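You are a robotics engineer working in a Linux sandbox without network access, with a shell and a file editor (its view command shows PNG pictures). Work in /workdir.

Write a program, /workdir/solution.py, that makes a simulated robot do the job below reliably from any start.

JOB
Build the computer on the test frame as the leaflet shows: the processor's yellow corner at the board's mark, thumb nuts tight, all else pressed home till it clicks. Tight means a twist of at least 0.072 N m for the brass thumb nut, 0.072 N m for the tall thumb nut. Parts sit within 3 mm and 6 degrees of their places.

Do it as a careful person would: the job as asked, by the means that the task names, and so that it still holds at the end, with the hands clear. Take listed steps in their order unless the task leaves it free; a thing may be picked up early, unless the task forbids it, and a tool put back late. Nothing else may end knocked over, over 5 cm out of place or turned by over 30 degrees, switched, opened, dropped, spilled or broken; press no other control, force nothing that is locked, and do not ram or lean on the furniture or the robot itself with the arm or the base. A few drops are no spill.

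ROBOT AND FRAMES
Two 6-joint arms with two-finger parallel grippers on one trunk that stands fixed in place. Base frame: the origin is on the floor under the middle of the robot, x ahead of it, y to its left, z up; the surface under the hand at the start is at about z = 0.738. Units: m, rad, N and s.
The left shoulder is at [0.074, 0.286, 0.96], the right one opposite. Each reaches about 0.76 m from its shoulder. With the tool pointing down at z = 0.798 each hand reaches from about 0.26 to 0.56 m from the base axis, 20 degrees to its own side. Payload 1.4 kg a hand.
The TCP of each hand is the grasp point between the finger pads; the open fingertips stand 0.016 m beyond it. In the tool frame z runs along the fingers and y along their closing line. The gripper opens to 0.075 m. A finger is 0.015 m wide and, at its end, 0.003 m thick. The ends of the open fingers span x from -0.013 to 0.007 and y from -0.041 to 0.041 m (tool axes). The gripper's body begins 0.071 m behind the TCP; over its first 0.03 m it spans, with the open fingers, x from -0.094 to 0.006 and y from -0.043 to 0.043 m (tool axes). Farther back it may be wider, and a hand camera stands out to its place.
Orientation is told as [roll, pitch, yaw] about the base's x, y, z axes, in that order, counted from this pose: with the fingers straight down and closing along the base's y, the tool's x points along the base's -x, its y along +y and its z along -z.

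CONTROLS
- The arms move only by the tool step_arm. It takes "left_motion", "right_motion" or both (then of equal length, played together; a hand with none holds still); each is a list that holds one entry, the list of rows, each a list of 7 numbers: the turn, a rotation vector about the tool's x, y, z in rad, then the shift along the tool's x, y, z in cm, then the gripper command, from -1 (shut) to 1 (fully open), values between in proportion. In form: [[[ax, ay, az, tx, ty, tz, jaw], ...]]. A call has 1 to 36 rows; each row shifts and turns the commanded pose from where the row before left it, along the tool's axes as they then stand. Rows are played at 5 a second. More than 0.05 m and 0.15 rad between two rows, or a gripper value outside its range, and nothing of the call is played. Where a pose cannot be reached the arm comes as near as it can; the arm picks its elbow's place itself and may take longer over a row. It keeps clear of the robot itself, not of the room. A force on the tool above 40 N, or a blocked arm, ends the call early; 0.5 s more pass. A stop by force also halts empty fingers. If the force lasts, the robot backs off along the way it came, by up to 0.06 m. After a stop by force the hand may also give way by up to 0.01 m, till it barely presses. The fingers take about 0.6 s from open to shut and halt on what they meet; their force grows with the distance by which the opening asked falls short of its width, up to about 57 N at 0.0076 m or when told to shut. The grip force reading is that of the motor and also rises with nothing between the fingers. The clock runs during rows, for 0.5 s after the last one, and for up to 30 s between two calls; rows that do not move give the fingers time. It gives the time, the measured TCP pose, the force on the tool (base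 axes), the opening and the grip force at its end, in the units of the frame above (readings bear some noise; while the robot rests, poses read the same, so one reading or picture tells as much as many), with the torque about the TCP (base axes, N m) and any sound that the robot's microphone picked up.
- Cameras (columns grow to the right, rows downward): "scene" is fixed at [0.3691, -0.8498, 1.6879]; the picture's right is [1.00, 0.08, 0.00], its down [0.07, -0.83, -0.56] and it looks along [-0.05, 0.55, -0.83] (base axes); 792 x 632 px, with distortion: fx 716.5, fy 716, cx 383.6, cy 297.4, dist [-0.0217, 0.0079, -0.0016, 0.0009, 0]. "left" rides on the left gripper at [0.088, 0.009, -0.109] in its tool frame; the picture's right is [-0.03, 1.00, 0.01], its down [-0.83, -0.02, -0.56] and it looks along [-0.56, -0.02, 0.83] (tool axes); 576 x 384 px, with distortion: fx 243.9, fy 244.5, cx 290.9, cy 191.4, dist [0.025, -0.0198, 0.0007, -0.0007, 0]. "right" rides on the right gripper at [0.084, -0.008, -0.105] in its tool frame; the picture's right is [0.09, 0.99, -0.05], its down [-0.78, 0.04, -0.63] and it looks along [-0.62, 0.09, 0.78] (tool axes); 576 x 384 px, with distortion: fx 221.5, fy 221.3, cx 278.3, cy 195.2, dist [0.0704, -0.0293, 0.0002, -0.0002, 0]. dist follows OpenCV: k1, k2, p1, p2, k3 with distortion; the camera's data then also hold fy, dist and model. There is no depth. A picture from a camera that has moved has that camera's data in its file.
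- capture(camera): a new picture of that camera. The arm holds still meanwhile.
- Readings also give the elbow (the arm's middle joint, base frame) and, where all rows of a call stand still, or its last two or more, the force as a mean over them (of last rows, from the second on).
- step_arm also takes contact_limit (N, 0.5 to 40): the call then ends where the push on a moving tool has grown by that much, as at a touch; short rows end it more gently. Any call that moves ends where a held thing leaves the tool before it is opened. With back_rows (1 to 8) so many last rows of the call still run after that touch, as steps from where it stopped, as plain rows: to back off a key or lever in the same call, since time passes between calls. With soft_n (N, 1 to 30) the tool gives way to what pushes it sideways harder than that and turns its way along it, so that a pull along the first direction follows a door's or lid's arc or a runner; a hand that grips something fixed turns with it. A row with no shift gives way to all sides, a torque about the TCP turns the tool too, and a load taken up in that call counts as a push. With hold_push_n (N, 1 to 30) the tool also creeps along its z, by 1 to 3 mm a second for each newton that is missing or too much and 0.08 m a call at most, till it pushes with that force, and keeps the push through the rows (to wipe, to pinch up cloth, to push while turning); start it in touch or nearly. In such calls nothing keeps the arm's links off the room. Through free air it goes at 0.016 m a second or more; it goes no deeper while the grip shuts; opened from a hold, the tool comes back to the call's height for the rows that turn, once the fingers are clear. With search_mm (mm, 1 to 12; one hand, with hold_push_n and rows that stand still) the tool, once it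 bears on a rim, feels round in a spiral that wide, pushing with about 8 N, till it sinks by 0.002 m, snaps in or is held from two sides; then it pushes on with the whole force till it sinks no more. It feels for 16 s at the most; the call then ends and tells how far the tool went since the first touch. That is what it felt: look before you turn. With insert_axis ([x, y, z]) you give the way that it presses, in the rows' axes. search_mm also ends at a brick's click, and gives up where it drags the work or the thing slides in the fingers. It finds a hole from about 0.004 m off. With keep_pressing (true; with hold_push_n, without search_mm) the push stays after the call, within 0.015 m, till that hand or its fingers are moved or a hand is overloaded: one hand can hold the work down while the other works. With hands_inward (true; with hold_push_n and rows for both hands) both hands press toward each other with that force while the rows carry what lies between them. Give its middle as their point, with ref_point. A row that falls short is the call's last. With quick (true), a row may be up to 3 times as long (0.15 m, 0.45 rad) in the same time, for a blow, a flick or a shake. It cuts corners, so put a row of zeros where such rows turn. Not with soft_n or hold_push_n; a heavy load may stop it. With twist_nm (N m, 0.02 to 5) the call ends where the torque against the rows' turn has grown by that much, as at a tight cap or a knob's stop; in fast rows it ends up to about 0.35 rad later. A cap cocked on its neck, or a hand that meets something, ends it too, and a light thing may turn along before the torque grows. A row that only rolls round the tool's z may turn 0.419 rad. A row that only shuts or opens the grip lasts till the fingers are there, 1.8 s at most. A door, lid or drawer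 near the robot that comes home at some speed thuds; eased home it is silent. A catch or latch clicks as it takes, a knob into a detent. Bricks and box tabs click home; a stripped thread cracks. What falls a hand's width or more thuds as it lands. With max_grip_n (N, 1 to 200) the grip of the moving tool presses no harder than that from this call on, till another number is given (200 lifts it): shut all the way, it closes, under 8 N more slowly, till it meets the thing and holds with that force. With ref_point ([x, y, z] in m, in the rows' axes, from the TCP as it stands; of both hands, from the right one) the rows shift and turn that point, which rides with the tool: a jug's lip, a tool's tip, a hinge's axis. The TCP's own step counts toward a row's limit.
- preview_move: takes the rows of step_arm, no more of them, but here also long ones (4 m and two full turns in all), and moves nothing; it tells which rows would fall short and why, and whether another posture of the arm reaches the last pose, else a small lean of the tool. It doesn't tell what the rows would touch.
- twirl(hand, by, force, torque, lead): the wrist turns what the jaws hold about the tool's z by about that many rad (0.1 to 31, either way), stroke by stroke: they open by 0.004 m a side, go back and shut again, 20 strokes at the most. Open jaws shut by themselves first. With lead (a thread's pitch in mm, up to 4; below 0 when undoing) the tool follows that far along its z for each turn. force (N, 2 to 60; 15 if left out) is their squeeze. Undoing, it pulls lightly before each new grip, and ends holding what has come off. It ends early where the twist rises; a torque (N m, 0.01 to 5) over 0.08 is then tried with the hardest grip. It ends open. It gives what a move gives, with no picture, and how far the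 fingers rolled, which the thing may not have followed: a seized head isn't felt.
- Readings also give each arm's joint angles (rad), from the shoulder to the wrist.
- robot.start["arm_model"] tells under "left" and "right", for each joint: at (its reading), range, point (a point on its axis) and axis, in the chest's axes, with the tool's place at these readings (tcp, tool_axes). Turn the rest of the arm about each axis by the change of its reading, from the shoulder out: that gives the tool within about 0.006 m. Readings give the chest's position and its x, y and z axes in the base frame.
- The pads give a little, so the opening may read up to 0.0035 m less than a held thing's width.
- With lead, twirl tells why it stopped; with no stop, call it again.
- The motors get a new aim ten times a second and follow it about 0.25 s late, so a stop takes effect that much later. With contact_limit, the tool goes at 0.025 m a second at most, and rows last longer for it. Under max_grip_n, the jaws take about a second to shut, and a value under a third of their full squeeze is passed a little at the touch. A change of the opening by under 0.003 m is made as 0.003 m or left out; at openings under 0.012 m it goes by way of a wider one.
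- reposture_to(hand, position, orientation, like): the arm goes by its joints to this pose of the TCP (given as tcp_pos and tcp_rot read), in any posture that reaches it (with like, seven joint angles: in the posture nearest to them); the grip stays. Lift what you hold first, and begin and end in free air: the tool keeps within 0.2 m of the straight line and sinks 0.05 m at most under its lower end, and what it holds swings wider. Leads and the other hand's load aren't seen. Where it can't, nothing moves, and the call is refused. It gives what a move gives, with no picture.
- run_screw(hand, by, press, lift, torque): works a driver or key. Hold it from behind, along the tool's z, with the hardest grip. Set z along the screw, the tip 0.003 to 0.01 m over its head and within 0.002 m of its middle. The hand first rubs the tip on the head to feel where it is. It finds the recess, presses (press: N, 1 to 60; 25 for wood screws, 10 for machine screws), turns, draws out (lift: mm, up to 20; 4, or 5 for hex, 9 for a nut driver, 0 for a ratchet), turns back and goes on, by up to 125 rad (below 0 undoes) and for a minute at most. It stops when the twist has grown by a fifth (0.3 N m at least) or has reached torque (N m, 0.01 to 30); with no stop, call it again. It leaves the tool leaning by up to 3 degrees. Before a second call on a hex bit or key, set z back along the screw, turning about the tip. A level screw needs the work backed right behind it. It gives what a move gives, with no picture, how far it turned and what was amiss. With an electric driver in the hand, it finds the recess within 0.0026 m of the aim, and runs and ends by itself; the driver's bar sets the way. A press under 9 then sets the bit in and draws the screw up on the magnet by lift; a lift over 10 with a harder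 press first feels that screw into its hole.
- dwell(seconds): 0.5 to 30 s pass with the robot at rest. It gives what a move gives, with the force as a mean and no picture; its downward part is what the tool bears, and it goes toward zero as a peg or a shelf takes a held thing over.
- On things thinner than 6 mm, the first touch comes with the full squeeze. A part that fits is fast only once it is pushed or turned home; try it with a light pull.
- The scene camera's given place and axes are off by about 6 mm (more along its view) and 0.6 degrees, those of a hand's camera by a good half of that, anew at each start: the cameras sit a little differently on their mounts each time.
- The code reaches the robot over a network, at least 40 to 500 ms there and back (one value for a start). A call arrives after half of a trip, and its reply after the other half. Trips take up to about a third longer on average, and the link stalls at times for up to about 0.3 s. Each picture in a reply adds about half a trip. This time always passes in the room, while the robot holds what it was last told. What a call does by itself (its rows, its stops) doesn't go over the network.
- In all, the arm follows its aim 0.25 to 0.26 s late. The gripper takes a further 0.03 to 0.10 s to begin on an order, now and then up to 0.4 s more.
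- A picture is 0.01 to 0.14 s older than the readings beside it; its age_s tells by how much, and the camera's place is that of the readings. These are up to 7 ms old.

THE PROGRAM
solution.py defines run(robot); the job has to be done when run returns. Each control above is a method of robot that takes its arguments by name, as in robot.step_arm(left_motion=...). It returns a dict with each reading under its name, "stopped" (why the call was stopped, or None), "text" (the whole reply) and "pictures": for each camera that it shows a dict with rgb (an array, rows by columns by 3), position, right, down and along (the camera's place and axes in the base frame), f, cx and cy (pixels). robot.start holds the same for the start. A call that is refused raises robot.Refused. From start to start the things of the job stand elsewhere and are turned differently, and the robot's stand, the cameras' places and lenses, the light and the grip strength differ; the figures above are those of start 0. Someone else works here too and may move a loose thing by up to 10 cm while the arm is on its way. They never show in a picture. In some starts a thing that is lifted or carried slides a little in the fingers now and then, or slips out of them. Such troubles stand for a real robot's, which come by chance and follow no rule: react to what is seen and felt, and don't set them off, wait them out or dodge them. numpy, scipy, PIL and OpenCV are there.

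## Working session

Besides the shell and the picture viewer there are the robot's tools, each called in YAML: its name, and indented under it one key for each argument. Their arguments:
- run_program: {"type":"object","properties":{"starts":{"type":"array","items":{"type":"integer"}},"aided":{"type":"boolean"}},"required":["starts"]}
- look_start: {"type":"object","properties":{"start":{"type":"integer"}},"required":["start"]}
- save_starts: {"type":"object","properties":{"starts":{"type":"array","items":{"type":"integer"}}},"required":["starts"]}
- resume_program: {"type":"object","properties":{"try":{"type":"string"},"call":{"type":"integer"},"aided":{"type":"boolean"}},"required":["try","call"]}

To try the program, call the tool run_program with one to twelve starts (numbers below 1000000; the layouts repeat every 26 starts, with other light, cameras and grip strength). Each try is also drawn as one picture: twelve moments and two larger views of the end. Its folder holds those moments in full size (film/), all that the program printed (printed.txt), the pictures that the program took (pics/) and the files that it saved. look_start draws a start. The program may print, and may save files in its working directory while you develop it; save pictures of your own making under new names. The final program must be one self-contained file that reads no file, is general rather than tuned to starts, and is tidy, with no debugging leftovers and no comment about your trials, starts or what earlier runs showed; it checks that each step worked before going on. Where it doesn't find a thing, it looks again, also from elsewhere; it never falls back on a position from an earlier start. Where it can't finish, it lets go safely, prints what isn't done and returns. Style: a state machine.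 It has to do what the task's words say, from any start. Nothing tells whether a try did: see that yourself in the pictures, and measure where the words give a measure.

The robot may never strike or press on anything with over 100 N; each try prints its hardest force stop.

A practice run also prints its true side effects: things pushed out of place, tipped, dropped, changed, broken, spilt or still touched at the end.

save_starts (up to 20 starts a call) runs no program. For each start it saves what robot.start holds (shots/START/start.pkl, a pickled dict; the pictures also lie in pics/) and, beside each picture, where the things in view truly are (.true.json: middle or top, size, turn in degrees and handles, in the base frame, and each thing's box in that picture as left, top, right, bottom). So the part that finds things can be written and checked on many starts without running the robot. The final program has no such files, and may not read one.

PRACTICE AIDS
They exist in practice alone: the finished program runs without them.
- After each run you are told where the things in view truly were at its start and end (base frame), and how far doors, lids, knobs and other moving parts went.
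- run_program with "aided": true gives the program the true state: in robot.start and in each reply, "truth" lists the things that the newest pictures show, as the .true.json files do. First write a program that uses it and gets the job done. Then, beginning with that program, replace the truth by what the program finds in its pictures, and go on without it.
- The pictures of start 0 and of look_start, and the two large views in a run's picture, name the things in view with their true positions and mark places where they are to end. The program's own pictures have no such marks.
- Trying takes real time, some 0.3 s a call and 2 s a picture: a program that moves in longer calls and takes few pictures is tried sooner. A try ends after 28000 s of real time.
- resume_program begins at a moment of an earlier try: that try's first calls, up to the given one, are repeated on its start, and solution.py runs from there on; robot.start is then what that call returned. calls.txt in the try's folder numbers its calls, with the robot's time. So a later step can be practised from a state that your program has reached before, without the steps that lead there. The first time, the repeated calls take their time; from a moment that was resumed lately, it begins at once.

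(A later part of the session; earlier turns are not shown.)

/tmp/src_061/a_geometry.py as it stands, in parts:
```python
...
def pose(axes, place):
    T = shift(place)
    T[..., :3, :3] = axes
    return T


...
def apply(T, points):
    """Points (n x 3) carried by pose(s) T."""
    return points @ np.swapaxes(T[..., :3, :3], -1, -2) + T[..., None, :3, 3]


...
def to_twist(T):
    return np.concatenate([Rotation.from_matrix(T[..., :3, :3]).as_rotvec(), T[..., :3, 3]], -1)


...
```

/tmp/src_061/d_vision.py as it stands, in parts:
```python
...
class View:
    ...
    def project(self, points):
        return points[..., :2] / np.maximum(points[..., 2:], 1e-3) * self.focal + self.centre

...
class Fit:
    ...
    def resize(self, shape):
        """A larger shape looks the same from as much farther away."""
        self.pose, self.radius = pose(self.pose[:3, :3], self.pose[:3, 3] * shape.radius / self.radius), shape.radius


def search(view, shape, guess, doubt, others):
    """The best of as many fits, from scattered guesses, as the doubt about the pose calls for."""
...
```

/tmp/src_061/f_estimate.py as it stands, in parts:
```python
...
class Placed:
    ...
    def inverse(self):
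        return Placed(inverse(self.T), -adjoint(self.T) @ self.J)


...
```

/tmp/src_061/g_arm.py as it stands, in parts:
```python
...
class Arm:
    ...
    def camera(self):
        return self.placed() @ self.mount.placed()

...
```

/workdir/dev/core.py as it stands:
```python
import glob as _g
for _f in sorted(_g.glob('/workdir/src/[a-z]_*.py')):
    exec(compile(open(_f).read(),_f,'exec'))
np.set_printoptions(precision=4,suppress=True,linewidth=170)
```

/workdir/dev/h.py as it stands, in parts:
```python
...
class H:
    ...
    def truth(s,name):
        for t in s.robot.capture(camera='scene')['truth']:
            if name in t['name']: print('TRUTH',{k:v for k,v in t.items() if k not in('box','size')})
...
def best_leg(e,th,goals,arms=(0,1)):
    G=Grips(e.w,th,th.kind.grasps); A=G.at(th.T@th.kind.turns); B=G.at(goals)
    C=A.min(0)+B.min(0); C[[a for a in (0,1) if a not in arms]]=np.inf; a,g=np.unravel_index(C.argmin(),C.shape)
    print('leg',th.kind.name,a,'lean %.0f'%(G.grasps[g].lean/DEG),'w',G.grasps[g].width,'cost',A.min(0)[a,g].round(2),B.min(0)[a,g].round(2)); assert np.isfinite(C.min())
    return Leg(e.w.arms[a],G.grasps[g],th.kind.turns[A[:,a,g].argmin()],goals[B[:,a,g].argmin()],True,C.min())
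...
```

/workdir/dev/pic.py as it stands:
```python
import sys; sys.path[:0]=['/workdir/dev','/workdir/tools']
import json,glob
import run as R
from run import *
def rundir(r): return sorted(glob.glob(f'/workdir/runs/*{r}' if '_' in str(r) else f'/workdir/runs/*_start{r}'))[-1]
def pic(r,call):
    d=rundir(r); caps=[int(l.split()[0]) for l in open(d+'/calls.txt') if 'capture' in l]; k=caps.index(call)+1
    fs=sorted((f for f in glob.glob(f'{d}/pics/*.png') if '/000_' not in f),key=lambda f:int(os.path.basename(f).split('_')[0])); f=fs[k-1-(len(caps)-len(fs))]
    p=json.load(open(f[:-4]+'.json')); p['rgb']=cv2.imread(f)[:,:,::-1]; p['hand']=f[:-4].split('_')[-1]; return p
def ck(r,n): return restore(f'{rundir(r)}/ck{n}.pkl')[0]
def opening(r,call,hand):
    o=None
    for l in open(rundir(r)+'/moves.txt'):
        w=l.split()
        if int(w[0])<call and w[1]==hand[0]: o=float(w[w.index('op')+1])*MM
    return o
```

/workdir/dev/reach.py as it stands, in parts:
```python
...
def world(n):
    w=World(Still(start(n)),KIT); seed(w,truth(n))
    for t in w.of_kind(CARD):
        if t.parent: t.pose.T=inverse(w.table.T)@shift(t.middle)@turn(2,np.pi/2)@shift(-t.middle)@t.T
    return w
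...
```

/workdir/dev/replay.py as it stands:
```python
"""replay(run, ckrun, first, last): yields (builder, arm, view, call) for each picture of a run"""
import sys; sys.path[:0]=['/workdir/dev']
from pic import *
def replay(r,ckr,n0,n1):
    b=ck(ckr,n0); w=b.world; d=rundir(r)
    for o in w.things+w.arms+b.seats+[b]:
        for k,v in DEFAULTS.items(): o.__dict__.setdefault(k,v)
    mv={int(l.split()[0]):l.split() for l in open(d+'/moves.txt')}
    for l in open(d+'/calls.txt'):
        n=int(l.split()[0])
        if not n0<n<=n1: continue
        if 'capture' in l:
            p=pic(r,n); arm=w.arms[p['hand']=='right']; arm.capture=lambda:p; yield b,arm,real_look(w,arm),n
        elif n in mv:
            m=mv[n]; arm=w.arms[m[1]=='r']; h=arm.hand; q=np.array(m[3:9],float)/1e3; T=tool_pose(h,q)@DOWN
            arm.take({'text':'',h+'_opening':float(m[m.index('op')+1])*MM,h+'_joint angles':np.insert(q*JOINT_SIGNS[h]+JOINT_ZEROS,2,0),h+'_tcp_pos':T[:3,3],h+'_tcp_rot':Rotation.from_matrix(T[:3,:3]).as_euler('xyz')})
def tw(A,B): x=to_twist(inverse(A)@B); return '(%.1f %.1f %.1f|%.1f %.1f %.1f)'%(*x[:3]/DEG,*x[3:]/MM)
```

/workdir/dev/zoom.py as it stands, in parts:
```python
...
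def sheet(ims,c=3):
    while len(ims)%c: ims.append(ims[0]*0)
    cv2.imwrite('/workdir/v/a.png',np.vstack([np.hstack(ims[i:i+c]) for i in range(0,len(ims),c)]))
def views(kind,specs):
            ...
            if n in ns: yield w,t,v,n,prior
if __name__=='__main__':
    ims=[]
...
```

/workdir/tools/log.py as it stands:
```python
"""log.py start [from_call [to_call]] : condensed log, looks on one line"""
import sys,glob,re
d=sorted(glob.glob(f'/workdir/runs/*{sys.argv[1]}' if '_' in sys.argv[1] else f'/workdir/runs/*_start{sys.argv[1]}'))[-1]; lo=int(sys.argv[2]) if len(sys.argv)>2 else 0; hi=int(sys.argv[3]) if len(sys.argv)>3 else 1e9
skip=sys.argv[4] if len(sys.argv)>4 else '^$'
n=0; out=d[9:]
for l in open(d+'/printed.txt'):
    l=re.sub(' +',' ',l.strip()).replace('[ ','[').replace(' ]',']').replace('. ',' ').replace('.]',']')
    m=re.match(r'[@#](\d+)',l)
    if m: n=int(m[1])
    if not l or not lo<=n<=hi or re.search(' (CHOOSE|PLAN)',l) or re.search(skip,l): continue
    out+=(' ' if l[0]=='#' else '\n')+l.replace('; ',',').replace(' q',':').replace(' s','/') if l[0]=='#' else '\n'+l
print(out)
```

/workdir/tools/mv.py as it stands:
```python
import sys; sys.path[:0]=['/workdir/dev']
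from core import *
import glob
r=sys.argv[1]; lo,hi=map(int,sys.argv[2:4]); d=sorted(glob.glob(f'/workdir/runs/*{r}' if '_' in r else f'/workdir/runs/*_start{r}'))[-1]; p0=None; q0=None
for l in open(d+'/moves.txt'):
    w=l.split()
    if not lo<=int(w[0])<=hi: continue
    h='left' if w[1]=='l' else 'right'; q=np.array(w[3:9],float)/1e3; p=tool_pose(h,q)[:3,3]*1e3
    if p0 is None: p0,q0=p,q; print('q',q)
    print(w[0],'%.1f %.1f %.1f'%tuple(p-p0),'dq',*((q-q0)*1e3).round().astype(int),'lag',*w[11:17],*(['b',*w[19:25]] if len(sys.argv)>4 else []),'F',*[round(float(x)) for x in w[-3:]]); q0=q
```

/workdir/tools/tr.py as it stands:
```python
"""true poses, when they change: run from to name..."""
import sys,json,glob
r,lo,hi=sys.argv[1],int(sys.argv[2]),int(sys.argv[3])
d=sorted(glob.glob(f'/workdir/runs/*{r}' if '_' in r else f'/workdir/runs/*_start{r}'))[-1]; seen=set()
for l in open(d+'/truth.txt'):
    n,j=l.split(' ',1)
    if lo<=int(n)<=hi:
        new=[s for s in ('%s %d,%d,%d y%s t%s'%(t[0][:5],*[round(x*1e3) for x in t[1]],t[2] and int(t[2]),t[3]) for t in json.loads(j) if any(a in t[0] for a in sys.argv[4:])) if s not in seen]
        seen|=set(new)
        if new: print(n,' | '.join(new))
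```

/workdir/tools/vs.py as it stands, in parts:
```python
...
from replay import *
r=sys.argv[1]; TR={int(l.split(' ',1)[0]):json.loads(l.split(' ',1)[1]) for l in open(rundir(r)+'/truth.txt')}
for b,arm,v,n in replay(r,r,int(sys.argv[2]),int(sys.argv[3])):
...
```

```bash
cd /workdir && cat src/d_vision.py
```

```text
# ---------------------------------------------------------------------------------------------
# Pictures, and fitting a shape's edges to them
# ---------------------------------------------------------------------------------------------

def colour_features(rgb):
    r, g, b = np.moveaxis(np.log(np.maximum(rgb, 0) + np.float32(8)), -1, 0)
    return np.stack([np.log(np.maximum(rgb, 0).mean(-1) + np.float32(8)), r - g, b - g], -1)


class View:
    """An undistorted picture. Poses handed to its methods are in the camera's axes.

    tint is the camera's colour cast; wood is the table's colour as seen so far, if it has been."""

    def __init__(self, picture, tint, wood):
        self.focal = np.array([picture["f"], picture["fy"]])
        self.centre = np.array([picture["cx"], picture["cy"]])
        self.size = np.array(picture["rgb"].shape[1::-1])
        lens = np.array([[self.focal[0], 0, self.centre[0]], [0, self.focal[1], self.centre[1]], [0, 0, 1]])
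        u, v = cv2.initUndistortRectifyMap(lens, np.array(picture["dist"]), None, lens,
                                           tuple(map(int, self.size)), cv2.CV_32FC1)
        self.rgb = cv2.remap(np.float32(picture["rgb"] / tint), u, v, cv2.INTER_CUBIC, borderMode=cv2.BORDER_REPLICATE)
        self.valid = np.pad(((u > 3) & (v > 4) & (u < self.size[0] - 4) & (v < self.size[1] - 4))[3:-3, 3:-3], 3)
        self.features = colour_features(cv2.GaussianBlur(self.rgb, (0, 0), 0.6))
        some = self.features[10:260:3, ::3].reshape(-1, 3)
        if wood is None:
            warmth = some[:, 1] - some[:, 2]
            wood = np.median(some[warmth > 0.6 * np.percentile(warmth, 90)], 0)
        wooden = some[(abs(some - wood)[:, 1:] < (0.07, 0.09)).all(1)]
        self.wood = np.median(wooden, 0) if len(wooden) > 1500 else wood
        self.palette = np.array(list(PALETTE.values()), np.float32)
        self.palette[:, 0] += self.wood[0]
        self.palette[0, :3] = self.wood

    def project(self, points):
        return points[..., :2] / np.maximum(points[..., 2:], 1e-3) * self.focal + self.centre

    def rays(self, pixels):
        flat = (pixels - self.centre) / self.focal
        return np.concatenate([flat, np.ones_like(flat[..., :1])], -1)

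    def cells(self, pixels):
        """Row and column indices of pixels, kept within the picture."""
        whole = np.clip(pixels + 0.5, 0, self.size - 1).astype(int)
        return whole[..., 1], whole[..., 0]

    def sample(self, pixels):
        return cv2.remap(self.rgb, pixels.astype(np.float32), None, cv2.INTER_LINEAR,
                         borderMode=cv2.BORDER_REPLICATE)

    def odds(self, features, material):
        """Likelihood of colours under a material, against a colour that may be anything."""
        entry = self.palette[material]
        distance = sum(np.square((features[..., k] - entry[..., k]) / entry[..., k + 3]) for k in range(3))
        return 0.12 / entry[..., 3:].prod(-1) / np.square(np.square(1 + distance / 5))

    def likeness(self, features, material):
        return np.log(self.odds(features, material))

    def wooden(self, features):
        return (abs(features - self.wood + (0.1, 0, 0.02)) < (0.6, 0.08, 0.09)).all(-1)

    def uncovered(self, bodies):
        """Mask of the pixels at which none of these (shape, pose) bodies shows."""
        mask = np.uint8(self.valid)
        for shape, T in bodies:
            for block in shape.blocks:
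                corners = apply(T, np.array(list(itertools.product(*block.T))))
                if corners[:, 2].max() > 0.01:
                    corners[:, 2] = np.maximum(corners[:, 2], 0.01)
                    cv2.fillConvexPoly(mask, cv2.convexHull(np.int32(self.project(corners).round())), 0)
        return mask

    def cast(self, bodies, pixels):
        """For each pixel: which of the (shape, pose) bodies shows there (-1: none), its face and material."""
        rays = self.rays(pixels.reshape(-1, 2))
        nearest, body = np.zeros(len(rays)), np.full(len(rays), -1)
        face, material = np.zeros(len(rays), int), np.zeros(len(rays), int)
        directions = unit(rays)
        for number, (shape, T) in enumerate(bodies):
            middle = T[:3, :3] @ shape.middle + T[:3, 3]
            near = np.flatnonzero(middle @ middle - np.square(directions @ middle) < shape.radius ** 2)
            if len(near):
                nearness, met = shape.cast(inverse(T)[:3, 3], rays[near] @ T[:3, :3])
                nearer = nearness > nearest[near]
                k = near[nearer]
                nearest[k], body[k], face[k] = nearness[nearer], number, met[nearer]
                material[k] = shape.material[met[nearer]]
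        return tuple(a.reshape(pixels.shape[:-1]) for a in (body, face, material))


class Outline:
    """Points on the edges of a shape that show in a view, each with the picture's edges near it."""

    def __init__(self, view, shape, T, others, reach, limit=450):
        self.view = view
        self.spread_points(shape, T, limit)
        if len(self.points):
            self.keep_clear_points(shape, T, others)
        if len(self.points):
            self.find_edges(reach)

    def select(self, keep):
        for name in ("points", "pixels", "normals", "edge", "along"):
            setattr(self, name, getattr(self, name)[keep])

    def spread_points(self, shape, T, limit):
        view = self.view
        front = (shape.normals @ inverse(T)[:3, 3] > shape.offsets)[shape.sides]
        edges = np.flatnonzero((front.any(1) & shape.sharp) | (front[:, 0] != front[:, 1]))
        ends = apply(T, shape.ends[edges])
        ahead = ends[:, :, 2].min(1) > 0.01
        edges, ends = edges[ahead], ends[ahead]
        spans = np.diff(view.project(ends), axis=1)[:, 0]
        lengths = np.minimum(norm(spans), 500)
        total = np.cumsum(lengths)
        self.spacing = max(1.5, lengths.sum() / (2 * limit))
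        stations = np.arange(self.spacing / 2, lengths.sum(), self.spacing)
        k = np.minimum(np.searchsorted(total, stations), len(edges) - 1)
        share = 1 - (total[k] - stations) / lengths[k]
        self.along = share * ends[k, 0, 2] / (share * ends[k, 0, 2] + (1 - share) * ends[k, 1, 2])
        self.edge = edges[k]
        a, b = shape.ends[self.edge, 0], shape.ends[self.edge, 1]
        self.points = a + (b - a) * self.along[:, None]
        self.pixels = view.project(apply(T, self.points))
        self.normals = unit(spans[k]) @ np.array([[0, 1.0], [-1.0, 0]])
        self.select(view.valid[view.cells(self.pixels)])

    def keep_clear_points(self, shape, T, others):
        """Drop points that are hidden, lie on a seam or the fan's ragged blades, or have another edge right beside them."""
        probes = self.pixels[:, None] + np.array([-1.9, -0.15, 0.15, 1.9])[:, None] * self.normals[:, None]
        body, face, material = self.view.cast([(shape, T), *others], probes)
        face = np.where(body == 0, face, 0)
        own = (body == 0) & (shape.owner[face] == shape.owner[shape.sides[self.edge, :1]])
        alike = material[:, 1] == material[:, 2]
        flush = (body[:, 1] == body[:, 2]) & ((shape.normals[face[:, 1]] * shape.normals[face[:, 2]]).sum(1) > 0.8)
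        clean = (material[:, 0] == material[:, 1]) & (material[:, 2] == material[:, 3])
        broad = (face[:, 0] == face[:, 1]) & (face[:, 2] == face[:, 3])
        keep = (own[:, 1] | own[:, 2]) & clean & ~(alike & (flush | ~broad)) & (material[:, 1:3] != MATERIAL["blades"]).all(1)
        self.select(keep)
        self.materials = material[keep, 1:3]
        self.outward = own[keep, 1].astype(float) - own[keep, 2]
        self.trust = np.where(alike[keep] | (self.materials == MATERIAL["mirror"]).any(1), 0.25, 1.0)

    def find_edges(self, reach):
        """The few likeliest edges across each point: their offsets (px) and how well they suit."""
        view = self.view
        offsets = np.arange(-int(reach) - 3, int(reach) + 4)
        line = self.pixels[:, None] + offsets[:, None] * self.normals[:, None]
        beside = (self.normals @ np.array([[0, 1.0], [-1.0, 0]]))[:, None]
        rgb = (view.sample(line - beside) + view.sample(line) + view.sample(line + beside)) / 3
        slope = norm(rgb[:, 2:] - rgb[:, :-2])
        before, here, after = slope[:, :-2], slope[:, 1:-1], slope[:, 2:]
        features = colour_features(rgb)
        one, other = (view.likeness(features, self.materials[:, k, None]) for k in (0, 1))
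        leaning = np.clip(one - other, -3, 3)
        suits = 1 / (1 + np.exp(leaning[:, 4:] - leaning[:, :-4]))
        for side in (one[:, :-4], other[:, 4:]):
            suits *= 0.3 + 0.7 / (1 + np.exp(-side - 1))
        contrast = here / (rgb[:, 2:-2].mean(-1) + 25)
        merit = suits * contrast ** 2 / (contrast ** 2 + 0.15 ** 2) * ((here >= before) & (here > after))
        place = offsets[2:-2] + np.clip(0.5 * (after - before) / np.maximum(2 * here - before - after, 1e-6), -1, 1)
        best = np.argsort(-merit, axis=1)[:, :4]
        self.offsets, self.merit = np.take_along_axis(place, best, 1), np.take_along_axis(merit, best, 1)

    def pull(self, T, blur):
        """How far the picture's edges lie from the points at pose T (px), and how sure each is."""
        moved = ((self.view.project(apply(T, self.points)) - self.pixels) * self.normals).sum(1)
        misses = self.offsets - moved[:, None]
        votes = self.merit * np.exp(-0.5 * np.square(misses / blur))
        total = votes.sum(1)
        return (votes * misses).sum(1) / (total + 1e-9), total / (total + 0.15)

    def motion(self, T):
        """Pixels that each point moves across its edge for a twist of the shape in its own axes."""
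        seen = apply(T, self.points)
        across = self.normals * self.view.focal / seen[:, 2:]
        direction = np.c_[across, -(across * seen[:, :2]).sum(1) / seen[:, 2]] @ T[:3, :3]
        return np.c_[np.cross(self.points, direction), direction]

    def weights(self, sure):
        """Points on one edge err together, so a long edge counts for little more than a short one."""
        company = np.minimum(np.bincount(self.edge, sure)[self.edge], 50 / self.spacing)
        return sure * self.trust / (0.3 ** 2 + company * 0.2 ** 2)

    def equations(self, T, blur):
        """Normal equations for a twist of the pose. The outline as a whole may look a little fat or thin."""
        miss, sure = self.pull(T, blur)
        rows = np.c_[self.motion(T), self.outward]
        weighted = rows.T * self.weights(sure) / max(1.0, blur)
        H, g = weighted @ rows, weighted @ miss
        link = H[:6, 6] / (H[6, 6] + 1 / 0.2 ** 2)
        return H[:6, :6] - np.outer(link, H[6, :6]), g[:6] - link * g[6]

    def agreement(self, T):
        """Share of the outline that the picture bears out."""
        return float(self.pull(T, 0.8)[1] @ self.trust / (self.trust.sum() + 2))


class Fit:
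    """Pose of a shape in a view, refined from a guess with a given spread (covariance of its twist)."""

    def __init__(self, view, shape, guess, spread, others=(), reaches=(8, 4, 2)):
        self.pose, self.information, self.quality, self.length = guess, np.zeros((6, 6)), 0.0, 0.0
        self.gradient, self.radius = np.zeros(6), shape.radius
        prior = np.linalg.inv(spread)
        for reach in reaches:
            self.outline = Outline(view, shape, self.pose, others, reach, 450 if reach < 4 else 250)
            if len(self.outline.points) < 6:
                return
            for blur in np.geomspace(0.6 * reach, max(0.2 * reach, 0.6), 5):
                H, g = self.outline.equations(self.pose, blur)
                step = np.linalg.solve(H + prior, g - prior @ to_twist(inverse(guess) @ self.pose))
                self.pose = self.pose @ from_twist(step)
        self.information, self.gradient = H, g - H @ step
        self.quality = self.outline.agreement(self.pose)
        self.length = self.outline.trust.sum() * self.outline.spacing

    def resize(self, shape):
        """A larger shape looks the same from as much farther away."""
        self.pose, self.radius = pose(self.pose[:3, :3], self.pose[:3, 3] * shape.radius / self.radius), shape.radius


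def search(view, shape, guess, doubt, others):
    """The best of as many fits, from scattered guesses, as the doubt about the pose calls for."""
    middle = adjoint(shift(-shape.middle)) @ doubt @ adjoint(shift(-shape.middle)).T
    astray = np.sqrt(np.trace(middle[3:, 3:]) + np.trace(middle[:3, :3]) * shape.radius ** 2 / 3)
    pixels = astray * view.focal[0] / max(norm(apply(guess, shape.middle[None])[0]), 0.05)
    reaches = [reach for reach in (20, 10) if reach < 2.5 * pixels] + [5, 3, 2]
    scatter = np.random.default_rng(0).normal(size=(int(min(pixels, 16)), 6)) @ np.linalg.cholesky(doubt).T
    best = Fit(view, shape, guess, doubt, others, reaches)
    for twist in scatter[2:]:
        if best.quality > 0.6 or not best.length:
            break
        fit = Fit(view, shape, guess @ from_twist(0.8 * twist), doubt, others, reaches)
        best = max(best, fit, key=lambda f: f.quality)
    return best


# ---------------------------------------------------------------------------------------------
# Spotting a part anywhere on the table by the pattern of its colours
# ---------------------------------------------------------------------------------------------

CELLS, SPAN = 20, 1.25
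ELEVATIONS = np.array([24, 31, 40, 50, 62, 78]) * DEG


def square_grid(count):
    line = ((np.arange(count) + 0.5) * 2 / count - 1) * SPAN
    return np.stack(np.meshgrid(line, line), -1).reshape(-1, 2)


def telling_materials(shape):
    return np.setdiff1d(shape.material, [MATERIAL["mirror"]])


def memberships(view, features, materials):
    """For each colour, how likely it is each of these materials rather than the table or something else."""
    odds = [view.odds(features, material) for material in materials]
    total = sum(odds) + view.odds(features, 0) + 1
    return np.stack([one / total for one in odds], -1)


def contrast_weights(labels, counted):
    """Weights that score 1 where each material shows just at its labels, among the cells that are counted."""
    labels = labels * counted[:, None]
    centred = (labels - labels.sum(0) / max(counted.sum(), 1)) * counted[:, None]
    shares = np.sqrt(labels.sum(0))
    return centred / np.maximum((centred * labels).sum(0), 1) * shares / max(shares.sum(), 1)


@functools.cache
def stencils(kind, rest, elevation, radii):
    """Ways round in which a part may rest ahead of a camera, and the weights that pick each out.

    radii is its distance, in radii of the part."""
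    shape, materials = kind.shape, telling_materials(kind.shape)
    ways = yaws(36)[:max(36 // len(kind.turns), 1) if abs(kind.rests[rest][2, 2]) > 0.9 else 36] @ kind.rests[rest]
    sine, cosine = np.sin(elevation), np.cos(elevation)
    axes = np.array([[0, -1, 0], [-sine, 0, -cosine], [cosine, 0, -sine]])
    rays = np.c_[square_grid(2 * CELLS), np.full(4 * CELLS ** 2, radii)] @ axes
    weights = []
    for way in ways[:, :3, :3]:
        nearness, face = shape.cast(shape.middle - radii * shape.radius * axes[2] @ way, rays @ way)
        shown = np.where(nearness > 0, shape.material[face], 0)[:, None] == np.r_[materials, MATERIAL["mirror"]]
        labels = shown.reshape(CELLS, 2, CELLS, 2, -1).mean((1, 3))
        counted = (cv2.dilate(labels.sum(-1), np.ones((5, 5))) > 0.3) & (labels[..., -1] < 0.5)
        weights.append(contrast_weights(labels[..., :-1].reshape(CELLS ** 2, -1), counted.ravel()).ravel())
    return ways, np.array(weights, np.float32)


def likely_poses(view, camera, kind, size, rests, level, open_pixels, ground):
    """Poses in which a part may be resting at a level, the likeliest first, for a camera at a pose.

    The part has to show at open pixels, with some pixels of ground about it."""
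    shape = kind.shape.scaled(size)
    shares = memberships(view, view.features, telling_materials(shape)) * open_pixels[..., None]
    wood = (np.float32(ground) - np.float32(0.25)) * open_pixels
    height = camera[2, 3] - level - np.ptp(shape.corners @ kind.rests[rests[0]][2, :3]) / 2
    found, cover = [], shares.sum(-1)
    for elevation in ELEVATIONS if height > 0.03 else ():
        radii = max(height / np.sin(elevation) / shape.radius, 1.5)
        cell = view.focal[0] * 2 * SPAN / CELLS / radii
        if cell < 0.5:
            continue
        soft = cv2.GaussianBlur(shares, (0, 0), 0.4 * cell).reshape(shares.shape)
        step, wide = max(int(cell), 2), int(CELLS * cell / 3) + 1
        wider = int(CELLS * cell * (0.8 + 0.025 / shape.radius))
        promising = (cv2.blur(cover, (wide, wide)) > 0.2) & (cv2.blur(wood, (wider, wider)) >= 0)
        rays = unit(view.rays(np.argwhere(promising[::step, ::step])[:, ::-1] * step)) @ camera[:3, :3].T
        slopes = np.arcsin(-rays[:, 2])
        rays = rays[(ELEVATIONS[abs(slopes[:, None] - ELEVATIONS).argmin(1)] == elevation) & (slopes > 21 * DEG)]
        for batch in np.array_split(rays, len(rays) // 1500 + 1) if len(rays) else ():
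            right = unit(np.cross(batch, UP))
            axes = (np.stack([right, np.cross(batch, right), batch], 1) @ camera[:3, :3]).astype(np.float32)
            pixels = view.project(np.c_[square_grid(CELLS), np.full(CELLS ** 2, radii)].astype(np.float32) @ axes)
            patches = cv2.remap(soft, pixels.astype(np.float32), None, cv2.INTER_NEAREST).reshape(len(batch), -1)
            for rest in rests:
                ways, weights = stencils(kind, rest, elevation, 1 / max(round(1 / radii, 1), 0.1))
                scores = patches @ weights.T
                for k in np.argsort(-scores.max(1))[:60]:
                    way = turn(2, np.arctan2(batch[k, 1], batch[k, 0])) @ ways[scores[k].argmax()]
                    drop = camera[2, 3] - level + ((shape.corners - shape.middle) @ way[2, :3]).min()
                    middle = camera[:3, 3] - batch[k] * drop / batch[k, 2]
                    found.append((scores[k].max(), middle, way, rest))
    chosen = {rest: [] for rest in rests}
    for score, middle, way, rest in sorted(found, key=lambda entry: -entry[0]):
        if score > 0.2 and all(norm((middle - other) @ way[:3, :3] / (shape.high - shape.low + 0.02)) > 0.4 for other in chosen[rest]):
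            chosen[rest].append(middle)
            yield shift(middle) @ way @ shift(-shape.middle)


def pixels_around(view, shape, T):
    """A square of pixels that covers a shape and its surroundings."""
    corners = np.clip(view.project(apply(T, shape.corners)), 0, view.size)
    middle, half = (corners.max(0) + corners.min(0)) / 2, np.ptp(corners, axis=0) / 2 + 1
    return (middle + square_grid(48) * half).reshape(48, 48, 2)


def colour_match(view, shape, T, others):
    """How clearly (0 to 1) the colours of a shape stand out at a pose."""
    pixels, materials = pixels_around(view, shape, T), telling_materials(shape)
    body, _, material = view.cast([(shape, T), *others], pixels)
    counted = cv2.dilate(np.uint8(body == 0), np.ones((9, 9))) * view.valid[view.cells(pixels)] * (material != MATERIAL["mirror"])
    labels = (material[..., None] == materials) & (body == 0)[..., None]
    weights = contrast_weights(labels.reshape(48 * 48, -1), counted.ravel())
    return float(weights.ravel() @ memberships(view, view.features[view.cells(pixels)], materials).ravel())


def lookalike_evidence(view, shape, poses, others):
    """Log likelihoods of poses with much the same outline, from the pixels at which they differ."""
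    pixels = pixels_around(view, shape, poses[0])
    materials = np.array([view.cast([(shape, T), *others], pixels)[2] for T in poses])
    differing = (materials != materials[0]).any(0) & view.valid[view.cells(pixels)]
    likeness = np.clip(view.likeness(view.features[view.cells(pixels[differing])], materials[:, differing]), -2, 2)
    return likeness.sum(1) * min(np.prod(pixels[1, 1] - pixels[0, 0]), 1)
```

```bash
cd /workdir && cat > dev/seen.py <<'E'
"""seen.py run ck first last name [cols]: crops of the pictures round the true place of a thing -> v/a.png"""
import sys; sys.path[:0]=['/workdir/dev']
from replay import *
def truths(r):
    return {int(l.split()[0]):json.loads(l.split(' ',1)[1]) for l in open(rundir(r)+'/truth.txt')}
def where(r,name,n0,n1):
    T=truths(r); return [t for n in sorted(T) if n0<n<=n1 for t in T[n] if name in t[0]][-1]
def crops(r,n0,n1,name,half=45):
    t=where(r,name,n0,n1); print(t); ims=[]
    for b,arm,v,n in replay(r,r,n0,n1):
        p=v.project(apply(inverse(arm.camera().T),np.array([t[1]])))[0]
        if not (0<p[0]<576 and 0<p[1]<384): print(n,'out of view'); continue
        im=cv2.getRectSubPix(v.rgb[:,:,::-1].clip(0,255).astype(np.uint8),(3*half,2*half),tuple(map(float,p))); im=(255*(cv2.resize(im,(330,220),interpolation=cv2.INTER_CUBIC)/255)**.75).astype(np.uint8)
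        cv2.putText(im,f'{r}:{n}',(4,14),0,.5,(0,255,255),1); ims.append(im)
    print('hint',b.thing.hint[:3,3].round(3) if b.thing.hint is not None else None,'level %.3f'%b.world.level)
    return ims
def sheet(ims,c=4):
    while len(ims)%c: ims.append(ims[0]*0)
    cv2.imwrite('/workdir/v/a.png',np.vstack([np.hstack(ims[i:i+c]) for i in range(0,len(ims),c)]))
if __name__=='__main__':
    ims=[]
    for a in sys.argv[1:]:
        r,n0,n1,name=a.split(':'); ims+=crops(r,int(n0),int(n1),name)
    sheet(ims)
E
python dev/seen.py 405:156:166:processor 399:285:295:guard 402:633:641:stick 2>&1 | tail; python tools/log.py 402 560 740 press | cut -c1-200
```

```text
                     ~~~~~~^^^^^^^^^^^
  File "/workdir/dev/replay.py", line 5, in replay
    b=ck(ckr,n0); w=b.world; d=rundir(r)
  File "/workdir/dev/pic.py", line 10, in ck
    def ck(r,n): return restore(f'{rundir(r)}/ck{n}.pkl')[0]
                        ~~~~~~~^^^^^^^^^^^^^^^^^^^^^^^^^^
  File "/workdir/dev/run.py", line 51, in restore
    b,s=Un(open(path,'rb')).load()
           ~~~~^^^^^^^^^^^
FileNotFoundError: [Errno 2] No such file or directory: '/workdir/runs/065_start402/ck633.pkl'
runs/065_start402 #561 r boot:66/44 #565 r boot:63/16 #571 r boot:50/7 #573 r boot:51/4
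held [-0.2 0 -0.2] cinf
@573 t913 real1215 INSERT boot stick #575 r mainb:64/2,test:64/1,boot:55/15 #577 r mainb:64/1,test:63/1,boot:57/4 #581 r mainb:67/3,test:65/2,boot:50/5
peck 0.0 0.0 [-35.2 -10 -1.9 2.2 -9.6 -10.2] #586 r mainb:64/4,test:67/3,boot:53/6
peck 0.0 0.0 [14.7 5.2 -0.9 -2.4 7.1 9.2]
witness 5.5 #596 l mainb:59/1,test:65/7,boot:52/160 #597 r mainb:68/1,test:63/1,boot:52/18
peck 0.0 0.0 [-812 -36.9 -39.4 1.6 -25.8 -4.8] #603 l mainb:57/3,test:65/21,boot NO:39/7 #604 r mainb:62/8,test:63/31,boot:61/6
peck 0.0 0.0 [-33.2 -0.9 -7.2 0.2 -3.2 0.5] #608 r mainb:70/4,test:60/6,boot:62/4
peck 0.0 0.0 [-16 -4.6 3 -0.7 -1.1 0.4] #617 r mainb:59/2,test:60/1,boot:61/7
@620 t979 real1296 CHECK boot stick #621 r mainb:73/2,test:67/3,boot NO:28/140
sits [-21.6 -8.6 2.7 0.5 -1.3 0.5] #624 r mainb:70/3,test:69/4,boot NO:22/2
sits [-21.4 -8.7 2.8 0.5 -1.5 0.5] #626 r mainb:69/3,test:74/2,boot NO:26/8
sits [-21.2 -8.6 2.8 0.5 -1.5 0.5]
check: the boot stick does not sit on its seat
@626 t993 real1306 RECOVER boot stick #630 r mainb:71/4 #632 r/lott:78/2
@632 t1002 real1311 FIND boot stick
@641 t1030 real1328 SURVEY boot stick
scale 0.926 missing []
@702 t1138 real1401 TAKE boot stick 0.3 R20[0,0,33]= #704 r mainb:68/3,boot NO:34/52
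take: the boot stick is not where it was
@704 t1158 real1408 RECOVER boot stick #708 r mainb:75/4 #710 r/lott:74/4
@710 t1167 real1413 FIND boot stick
found [435 -78 773] up [0 0 1] w0.58 cinf
@714 t1177 real1419 TAKE boot stick 0.3 R20[0,0,33]= #716 r mainb:69/1,boot NO:31/13
take: the boot stick is not where it was
@716 t1184 real1423 RECOVER boot stick #720 r mainb:74/3 #722 r/lott:74/4
@722 t1193 real1428 FIND boot stick
found [435 -78 776] up [0 0 1] w0.68 cinf
@730 t1210 real1441 TAKE boot stick 0.7 R30[0,0,33]= #732 r mainb:72/2,boot NO:36/33
take: the boot stick is not where it was
@732 t1220 real1445 RECOVER boot stick #736 r mainb:75/4 #738 r/lott:73/3
END @738 t1229 real1450
```

```bash
cd /workdir && python dev/seen.py 405:156:166:processor 399:285:295:guard 402:632:641:stick 2>&1 | tail; python tools/tr.py 402 570 630 stick | cut -c1-150
```

```text
['processor', [0.535, -0.083, 0.75], -23.0, 153]
162 out of view
hint [ 0.443 -0.007  0.825] level 0.745
['fan guard', [0.568, -0.115, 0.787], 71.0, 4]
hint [ 0.55  -0.12   1.016] level 0.736
['yellow boot stick', [0.44, -0.07, 0.758], 78.0, 90]
hint [ 0.485 -0.055  0.779] level 0.753
571 yello 403,-73,770 y-147 t180
573 yello 403,-73,800 y-147 t180
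577 yello 488,-49,822 y-70 t173
581 yello 481,-54,798 y-70 t171
586 yello 494,-45,818 y-70 t174
596 yello 478,-54,798 y-70 t171
603 yello 479,-54,805 y-68 t144
604 yello 479,-54,805 y-69 t144
608 yello 480,-52,805 y-68 t142
621 yello 440,-70,758 y78 t90
```

View /workdir/v/a.png

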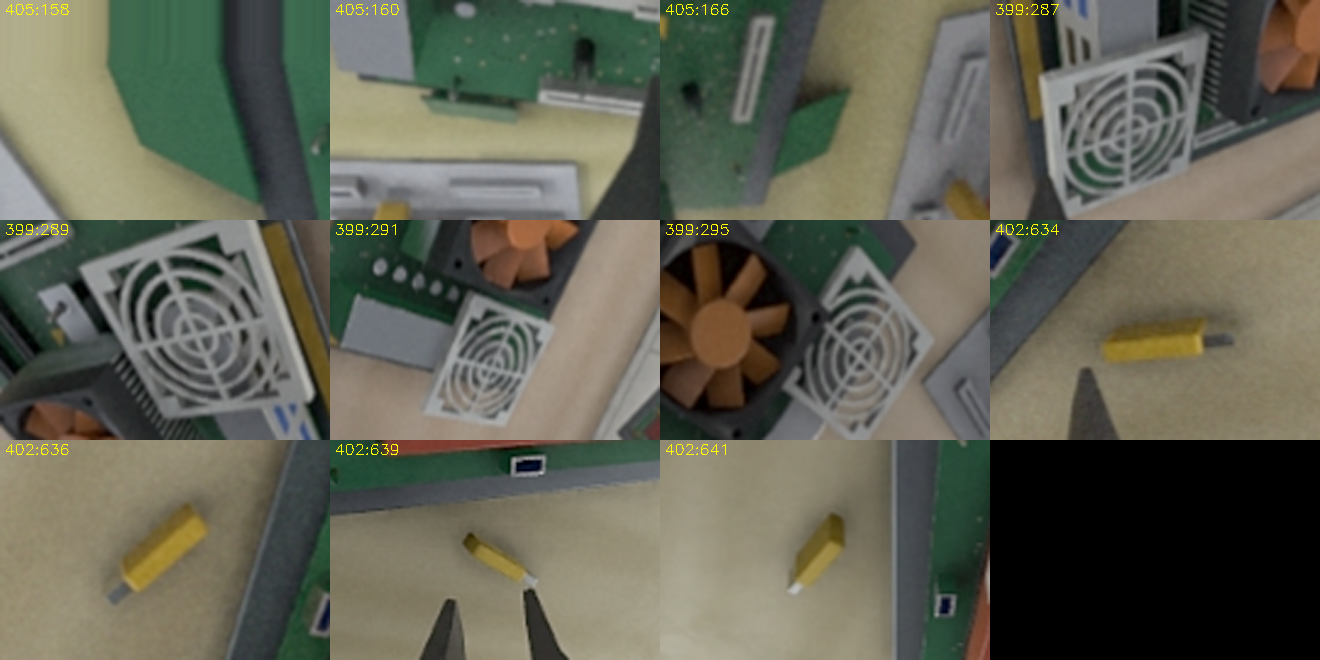

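```bash
cd /workdir && cat > tools/drops.py <<'E'
import glob,re,json,os
seen=set(); starts={}
for d in sorted(glob.glob('/workdir/runs/0[3-9]*_start*'))+sorted(glob.glob('/workdir/runs/1*_start*')):
    if not os.path.exists(d+'/truth.txt'): continue
    L=open(d+'/printed.txt').read().split('\n'); s=d.split('start')[1]; T={int(l.split()[0]):json.loads(l.split(' ',1)[1]) for l in open(d+'/truth.txt')}
    takes=sum(' TAKE ' in l for l in L); e=starts.setdefault(s,[0,0]); e[0]+=takes; k=0
    for l in L:
        if l.startswith('@'): st=l; k+=' TAKE ' in l
        if '!!' in l and 'held thing left' in l:
            n=int(l.split()[1]); name=' '.join(st.split()[4:]); e[1]+=1
            key=name.split()[-1] if 'nut' not in name and 'module' not in name else name.split()[0]
            before=[t for m in sorted(T) if m<n for t in T[m] if key in t[0]]
            old={tuple(round(x,2) for x in t[1]) for t in before}
            after=[t for m in sorted(T) if n<m<n+25 for t in T[m] if key in t[0] and tuple(round(x,2) for x in t[1]) not in old]
            fr=[t for m in sorted(T) if m<n for t in T[m] if t[0]=='test frame']
            rel=[round((a-b)*1e3) for a,b in zip(after[0][1],fr[-1][1])] if after and fr else None
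            print(d[14:],n,'take',k,st.split()[3],name,re.search(r'row \d+',l)[0],rel,after[0][3] if after else None)
print({s:e for s,e in starts.items() if e[1]}, sum(e[0]>=8 for e in starts.values()), sum(e[0] for e in starts.values()))
E
python tools/drops.py
```

```text
048_start260 765 take 7 TAKE processor 0.4 R0[0,0,1]= row 3 None None
048_start260 1223 take 13 TAKE cooling fan 0.1 R0[0,0,8]= row 5 None None
048_start260 1286 take 16 INSERT fan guard row 9 [-71, -501, -13] 0
048_start263 239 take 3 TIGHTEN brass thumb nut row 9 None None
048_start263 264 take 3 TIGHTEN brass thumb nut row 5 None None
048_start263 296 take 3 TIGHTEN brass thumb nut row 8 None None
048_start263 318 take 3 TIGHTEN brass thumb nut row 6 [102, 39, 19] 0
048_start263 339 take 3 TIGHTEN brass thumb nut row 8 [102, 33, 19] 0
048_start263 360 take 3 TIGHTEN brass thumb nut row 8 [106, 30, 19] 0
048_start263 376 take 3 TIGHTEN brass thumb nut row 8 [104, 31, 19] 0
051_start264 304 take 2 TIGHTEN brass thumb nut row 2 None None
051_start264 521 take 3 TIGHTEN brass thumb nut row 9 None None
051_start264 777 take 5 TIGHTEN brass thumb nut row 9 None None
053_start264 276 take 2 TIGHTEN brass thumb nut row 8 None None
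053_start264 517 take 3 TIGHTEN brass thumb nut row 8 None None
053_start264 759 take 5 TIGHTEN brass thumb nut row 9 [5, -107, 18] 0
053_start264 1728 take 16 SLIDE slotted stand row 1 None None
053_start264 2255 take 21 HAND_OVER network card row 5 [-101, -351, -13] 90
053_start280 421 take 5 TIGHTEN brass thumb nut row 12 None None
053_start280 1862 take 22 HAND_OVER memory module row 1 [-78, 368, -754] 90
054_start274 169 take 5 TAKE processor 2.9 R40[0,0,1]= row 3 None None
054_start280 112 take 2 TAKE processor 5.9 R0[0,0,1]_L30[0,0,1]= row 3 None None
054_start280 165 take 4 TAKE processor 2.2 L30[0,0,1]= row 4 None None
054_start280 881 take 17 SLIDE slotted stand row 4 None None
055_start313 124 take 2 TAKE processor 1.0 L20[0,0,1]= row 3 None None
055_start320 142 take 3 INSERT processor row 5 None None
056_start322 141 take 3 TAKE storage module 2.6 R10[0,0,10]_L10[0,0,10]= row 6 [7, -488, -10] 0
059_start328 222 take 5 RECOVER heat sink row 1 None None
059_start328 317 take 8 INSERT fan guard row 11 [28, -370, -12] 0
059_start328 566 take 14 HAND_OVER network card row 7 [-143, -127, -12] 90
060_start334 86 take 1 SET_DOWN mainboard row 4 [13, 281, -3] 0
060_start334 448 take 6 TIGHTEN brass thumb nut row 14 [-68, 83, 18] 0
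060_start334 671 take 8 TIGHTEN brass thumb nut row 2 None None
060_start334 729 take 8 TIGHTEN brass thumb nut row 2 None None
060_start334 1116 take 10 TIGHTEN brass thumb nut row 2 None None
060_start334 1596 take 17 TIGHTEN tall thumb nut row 2 None None
060_start334 1627 take 17 TIGHTEN tall thumb nut row 2 None None
060_start336 1438 take 17 TAKE fan guard 0.2 L15[0,0,8]= row 3 None None
060_start339 843 take 7 TIGHTEN brass thumb nut row 7 [-109, -12, 17] 0
060_start347 1573 take 13 TIGHTEN tall thumb nut row 9 None None
061_start378 227 take 5 INSERT heat sink row 7 [-6, -242, 3] 14
061_start384 143 take 3 TAKE processor 1.9 L30[0,0,1]= row 4 None None
061_start387 427 take 10 HAND_OVER memory module row 5 [94, -294, -5] 110
061_start387 455 take 11 TAKE memory module 8.3 R-70[-48,0,16]=L15[0,0,25]= row 6 None None
065_start399 280 take 6 INSERT fan guard row 21 [8, -81, 36] 4
065_start400 115 take 2 TAKE processor 0.4 L0[0,0,1]= row 3 None None
065_start405 151 take 3 INSERT processor row 12 [88, -94, -9] 153
065_start407 331 take 10 INSERT fan guard row 14 [-57, -81, 8] 39
{'260': [22, 3], '263': [3, 7], '264': [49, 8], '280': [40, 5], '274': [16, 1], '313': [15, 1], '320': [16, 1], '322': [14, 1], '328': [15, 3], '334': [35, 7], '336': [22, 1], '339': [22, 1], '347': [21, 1], '378': [20, 1], '384': [13, 1], '387': [15, 2], '399': [6, 1], '400': [19, 1], '405': [3, 1], '407': [16, 1]} 44 800
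```

```bash
cd /workdir && cat > /tmp/slide.py <<'E'
import sys; sys.path[:0]=['/workdir/dev']
from pic import *
import re
out={}
for d in sorted(glob.glob('/workdir/runs/06[015]_start*'))+sorted(glob.glob('/workdir/runs/059_start*')):
    L=[l for l in open(d+'/printed.txt') if l.strip()]; row=[]
    for i,l in enumerate(L):
        if l.startswith('@') and l.split()[3] in('INSERT','HAND_OVER','SET_DOWN'):
            m=next((x for x in L[i+1:i+3] if x.lstrip().startswith('#')),None)
            if 'held thing left' in L[i+1]: row.append(l.split()[4][:4]+'!DROP'); continue
            if not m: continue
            s=re.search(r'( NO)? q(\d+) s(\d+)$',m.strip())
            if s and (int(s[3])>25 or s[1]): row.append(f'{l.split()[4][:4]}{m.split()[0]}:{s[3]}'+('N' if s[1] else ''))
    print(d[14:17],d[-3:],*row)
E
python /tmp/slide.py
```

```text
060 334 main!DROP bras#194:30 bras#534:75 bras#939:48 heat#1245:60 fan#1798:42
060 336 main#85:28 bras#119:48 heat#955:30 heat#980:32
060 339 bras#271:102 heat#1021:44
060 347 bras#847:31 bras#876:89 heat#1240:743
061 334 main#113:4200 fan#341:41 netw#783:5N
061 364
061 366
061 367 main#89:31 heat#200:54
061 368 heat#241:28 heat#396:60 memo#564:129
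061 369 heat#201:28 fan#263:42
061 370 heat#261:29
061 375 fan#262:98
061 378 proc#148:62 heat!DROP heat#325:27
061 384
061 387 cool#251:306 memo!DROP
061 389
065 364 boot#420:37
065 389 fan#360:93
065 391 memo#639:36
065 397 netw#677:41 netw#773:306
065 398 heat#212:66 boot#445:141
065 399 main#88:15788 fan!DROP
065 400 stor#217:29 netw#659:31 netw#832:32
065 402
065 403
065 405 proc!DROP
065 406
065 407 fan!DROP
059 327
059 328 main#113:26 heat#249:30 fan!DROP netw!DROP
059 329
059 330 stor#196:33 heat#229:36
059 331 stor#180:160
059 333 fan#324:28 memo#490:26
```

```bash
cd /workdir && cat > /tmp/sl2.py <<'E'
import sys; sys.path[:0]=['/workdir/dev']
from replay import *
for r,n in [('061_start387',251),('065_start399',88),('061_start334',113),('061_start334',341),('061_start378',148),('060_start347',1240),('065_start397',773),('065_start398',445),('059_start331',180),('061_start375',262),('060_start334',534),('060_start334',1798)]:
    n0=max(k for k in (int(l.split()[0]) for l in open(rundir(r)+'/ck.txt')) if k<n)
    try:
      for b,arm,v,m in replay(r,r,n0,n):
        w=b.world; t=b.thing; P0=t.pose.T.copy(); real_track(w,v,t)
        bite=t.grasp.bite; p=apply(inverse(P0),bite[None]); d=(apply(t.pose.T,p)[0]-bite)
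        print(r,n,t.kind.name,'shift tool',(d*1e3).round(1),'world',(arm.T[:3,:3]@d*1e3).round(1),'rot',(to_twist(t.pose.T@inverse(P0))[:3]/DEG).round(1),'lean %.0f'%(t.grasp.lean/DEG))
    except Exception as e: print(r,e)
E
python /tmp/sl2.py; for a in "065_start399 270 282" "065_start407 322 333" "065_start405 143 153"; do python tools/mv.py $a | cut -c1-20,90-150 | tail -5; done
```

```text
061_start387 251 cooling fan shift tool [ 1.5 -0.1  3. ] world [ 0.1  0.8 -3.3] rot [0.2 0.1 0.3] lean 40
065_start399 88 mainboard shift tool [ 4.9 -0.   3.7] world [-0.3  0.1 -6.1] rot [ 0.1 -0.7 -0.3] lean 50
061_start334 113 mainboard shift tool [-0.4  0.3  2.9] world [-0.3 -0.6 -2.9] rot [-3.9  0.4 -1. ] lean -20
061_start334 341 fan guard shift tool [ 0.  -0.   0.6] world [ 0.3 -0.  -0.6] rot [-0.2 -0.9  0. ] lean 25
061_start378 148 processor shift tool [-1.6  0.1  0.3] world [1.  0.4 1.2] rot [ 0.  -7.3 -0.4] lean 50
060_start347 1240 heat sink shift tool [ 0.9 -0.3  1.5] world [-0.1 -0.3 -1.8] rot [-0.2 -2.   0.4] lean 30
065_start397 773 network card shift tool [ 1.  -0.1  0.5] world [ 0.1 -0.1 -1.1] rot [-0.1 -3.  -0. ] lean 60
065_start398 445 boot stick shift tool [-4.1  0.1  1.4] world [-2.2  1.2 -3.5] rot [ 0.4 -9.   0.2] lean -40
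059_start331 180 storage module shift tool [1.6 0.  1.7] world [-0.1 -0.  -2.3] rot [ 0.3  1.8 -0. ] lean 40
061_start375 262 fan guard shift tool [0.5 0.1 0.4] world [-0.2 -0.4 -0.5] rot [-0.3  0.9 -0.1] lean 10
060_start334 534 brass thumb nut shift tool [ 0.3 -0.  -0.1] world [-0.3  0.  -0.1] rot [-0.   0.2  0. ] lean 55
060_start334 1798 fan guard shift tool [ 0.4 -0.   0.3] world [-0.2  0.1 -0.4] rot [ 0.2 -0.2  0.1] lean 20
276 -0.7 -1.8 2.3 dq
278 -0.4 -1.2 31.4 d
280 -136.0 309.9 2804
281 -516.5 887.9 220
282 -136.4 310.4 279
327 -2.1 -0.4 -1.1 d
329 -1.3 1.3 28.6 dq
331 100.5 138.7 104.
332 -204.3 -353.2 20
333 100.6 138.7 104.
147 -2.0 0.2 -0.2 dq
149 -1.3 0.6 28.7 dq
151 -29.5 313.4 69.8
152 -291.5 791.7 214
153 -29.6 313.3 69.3
```

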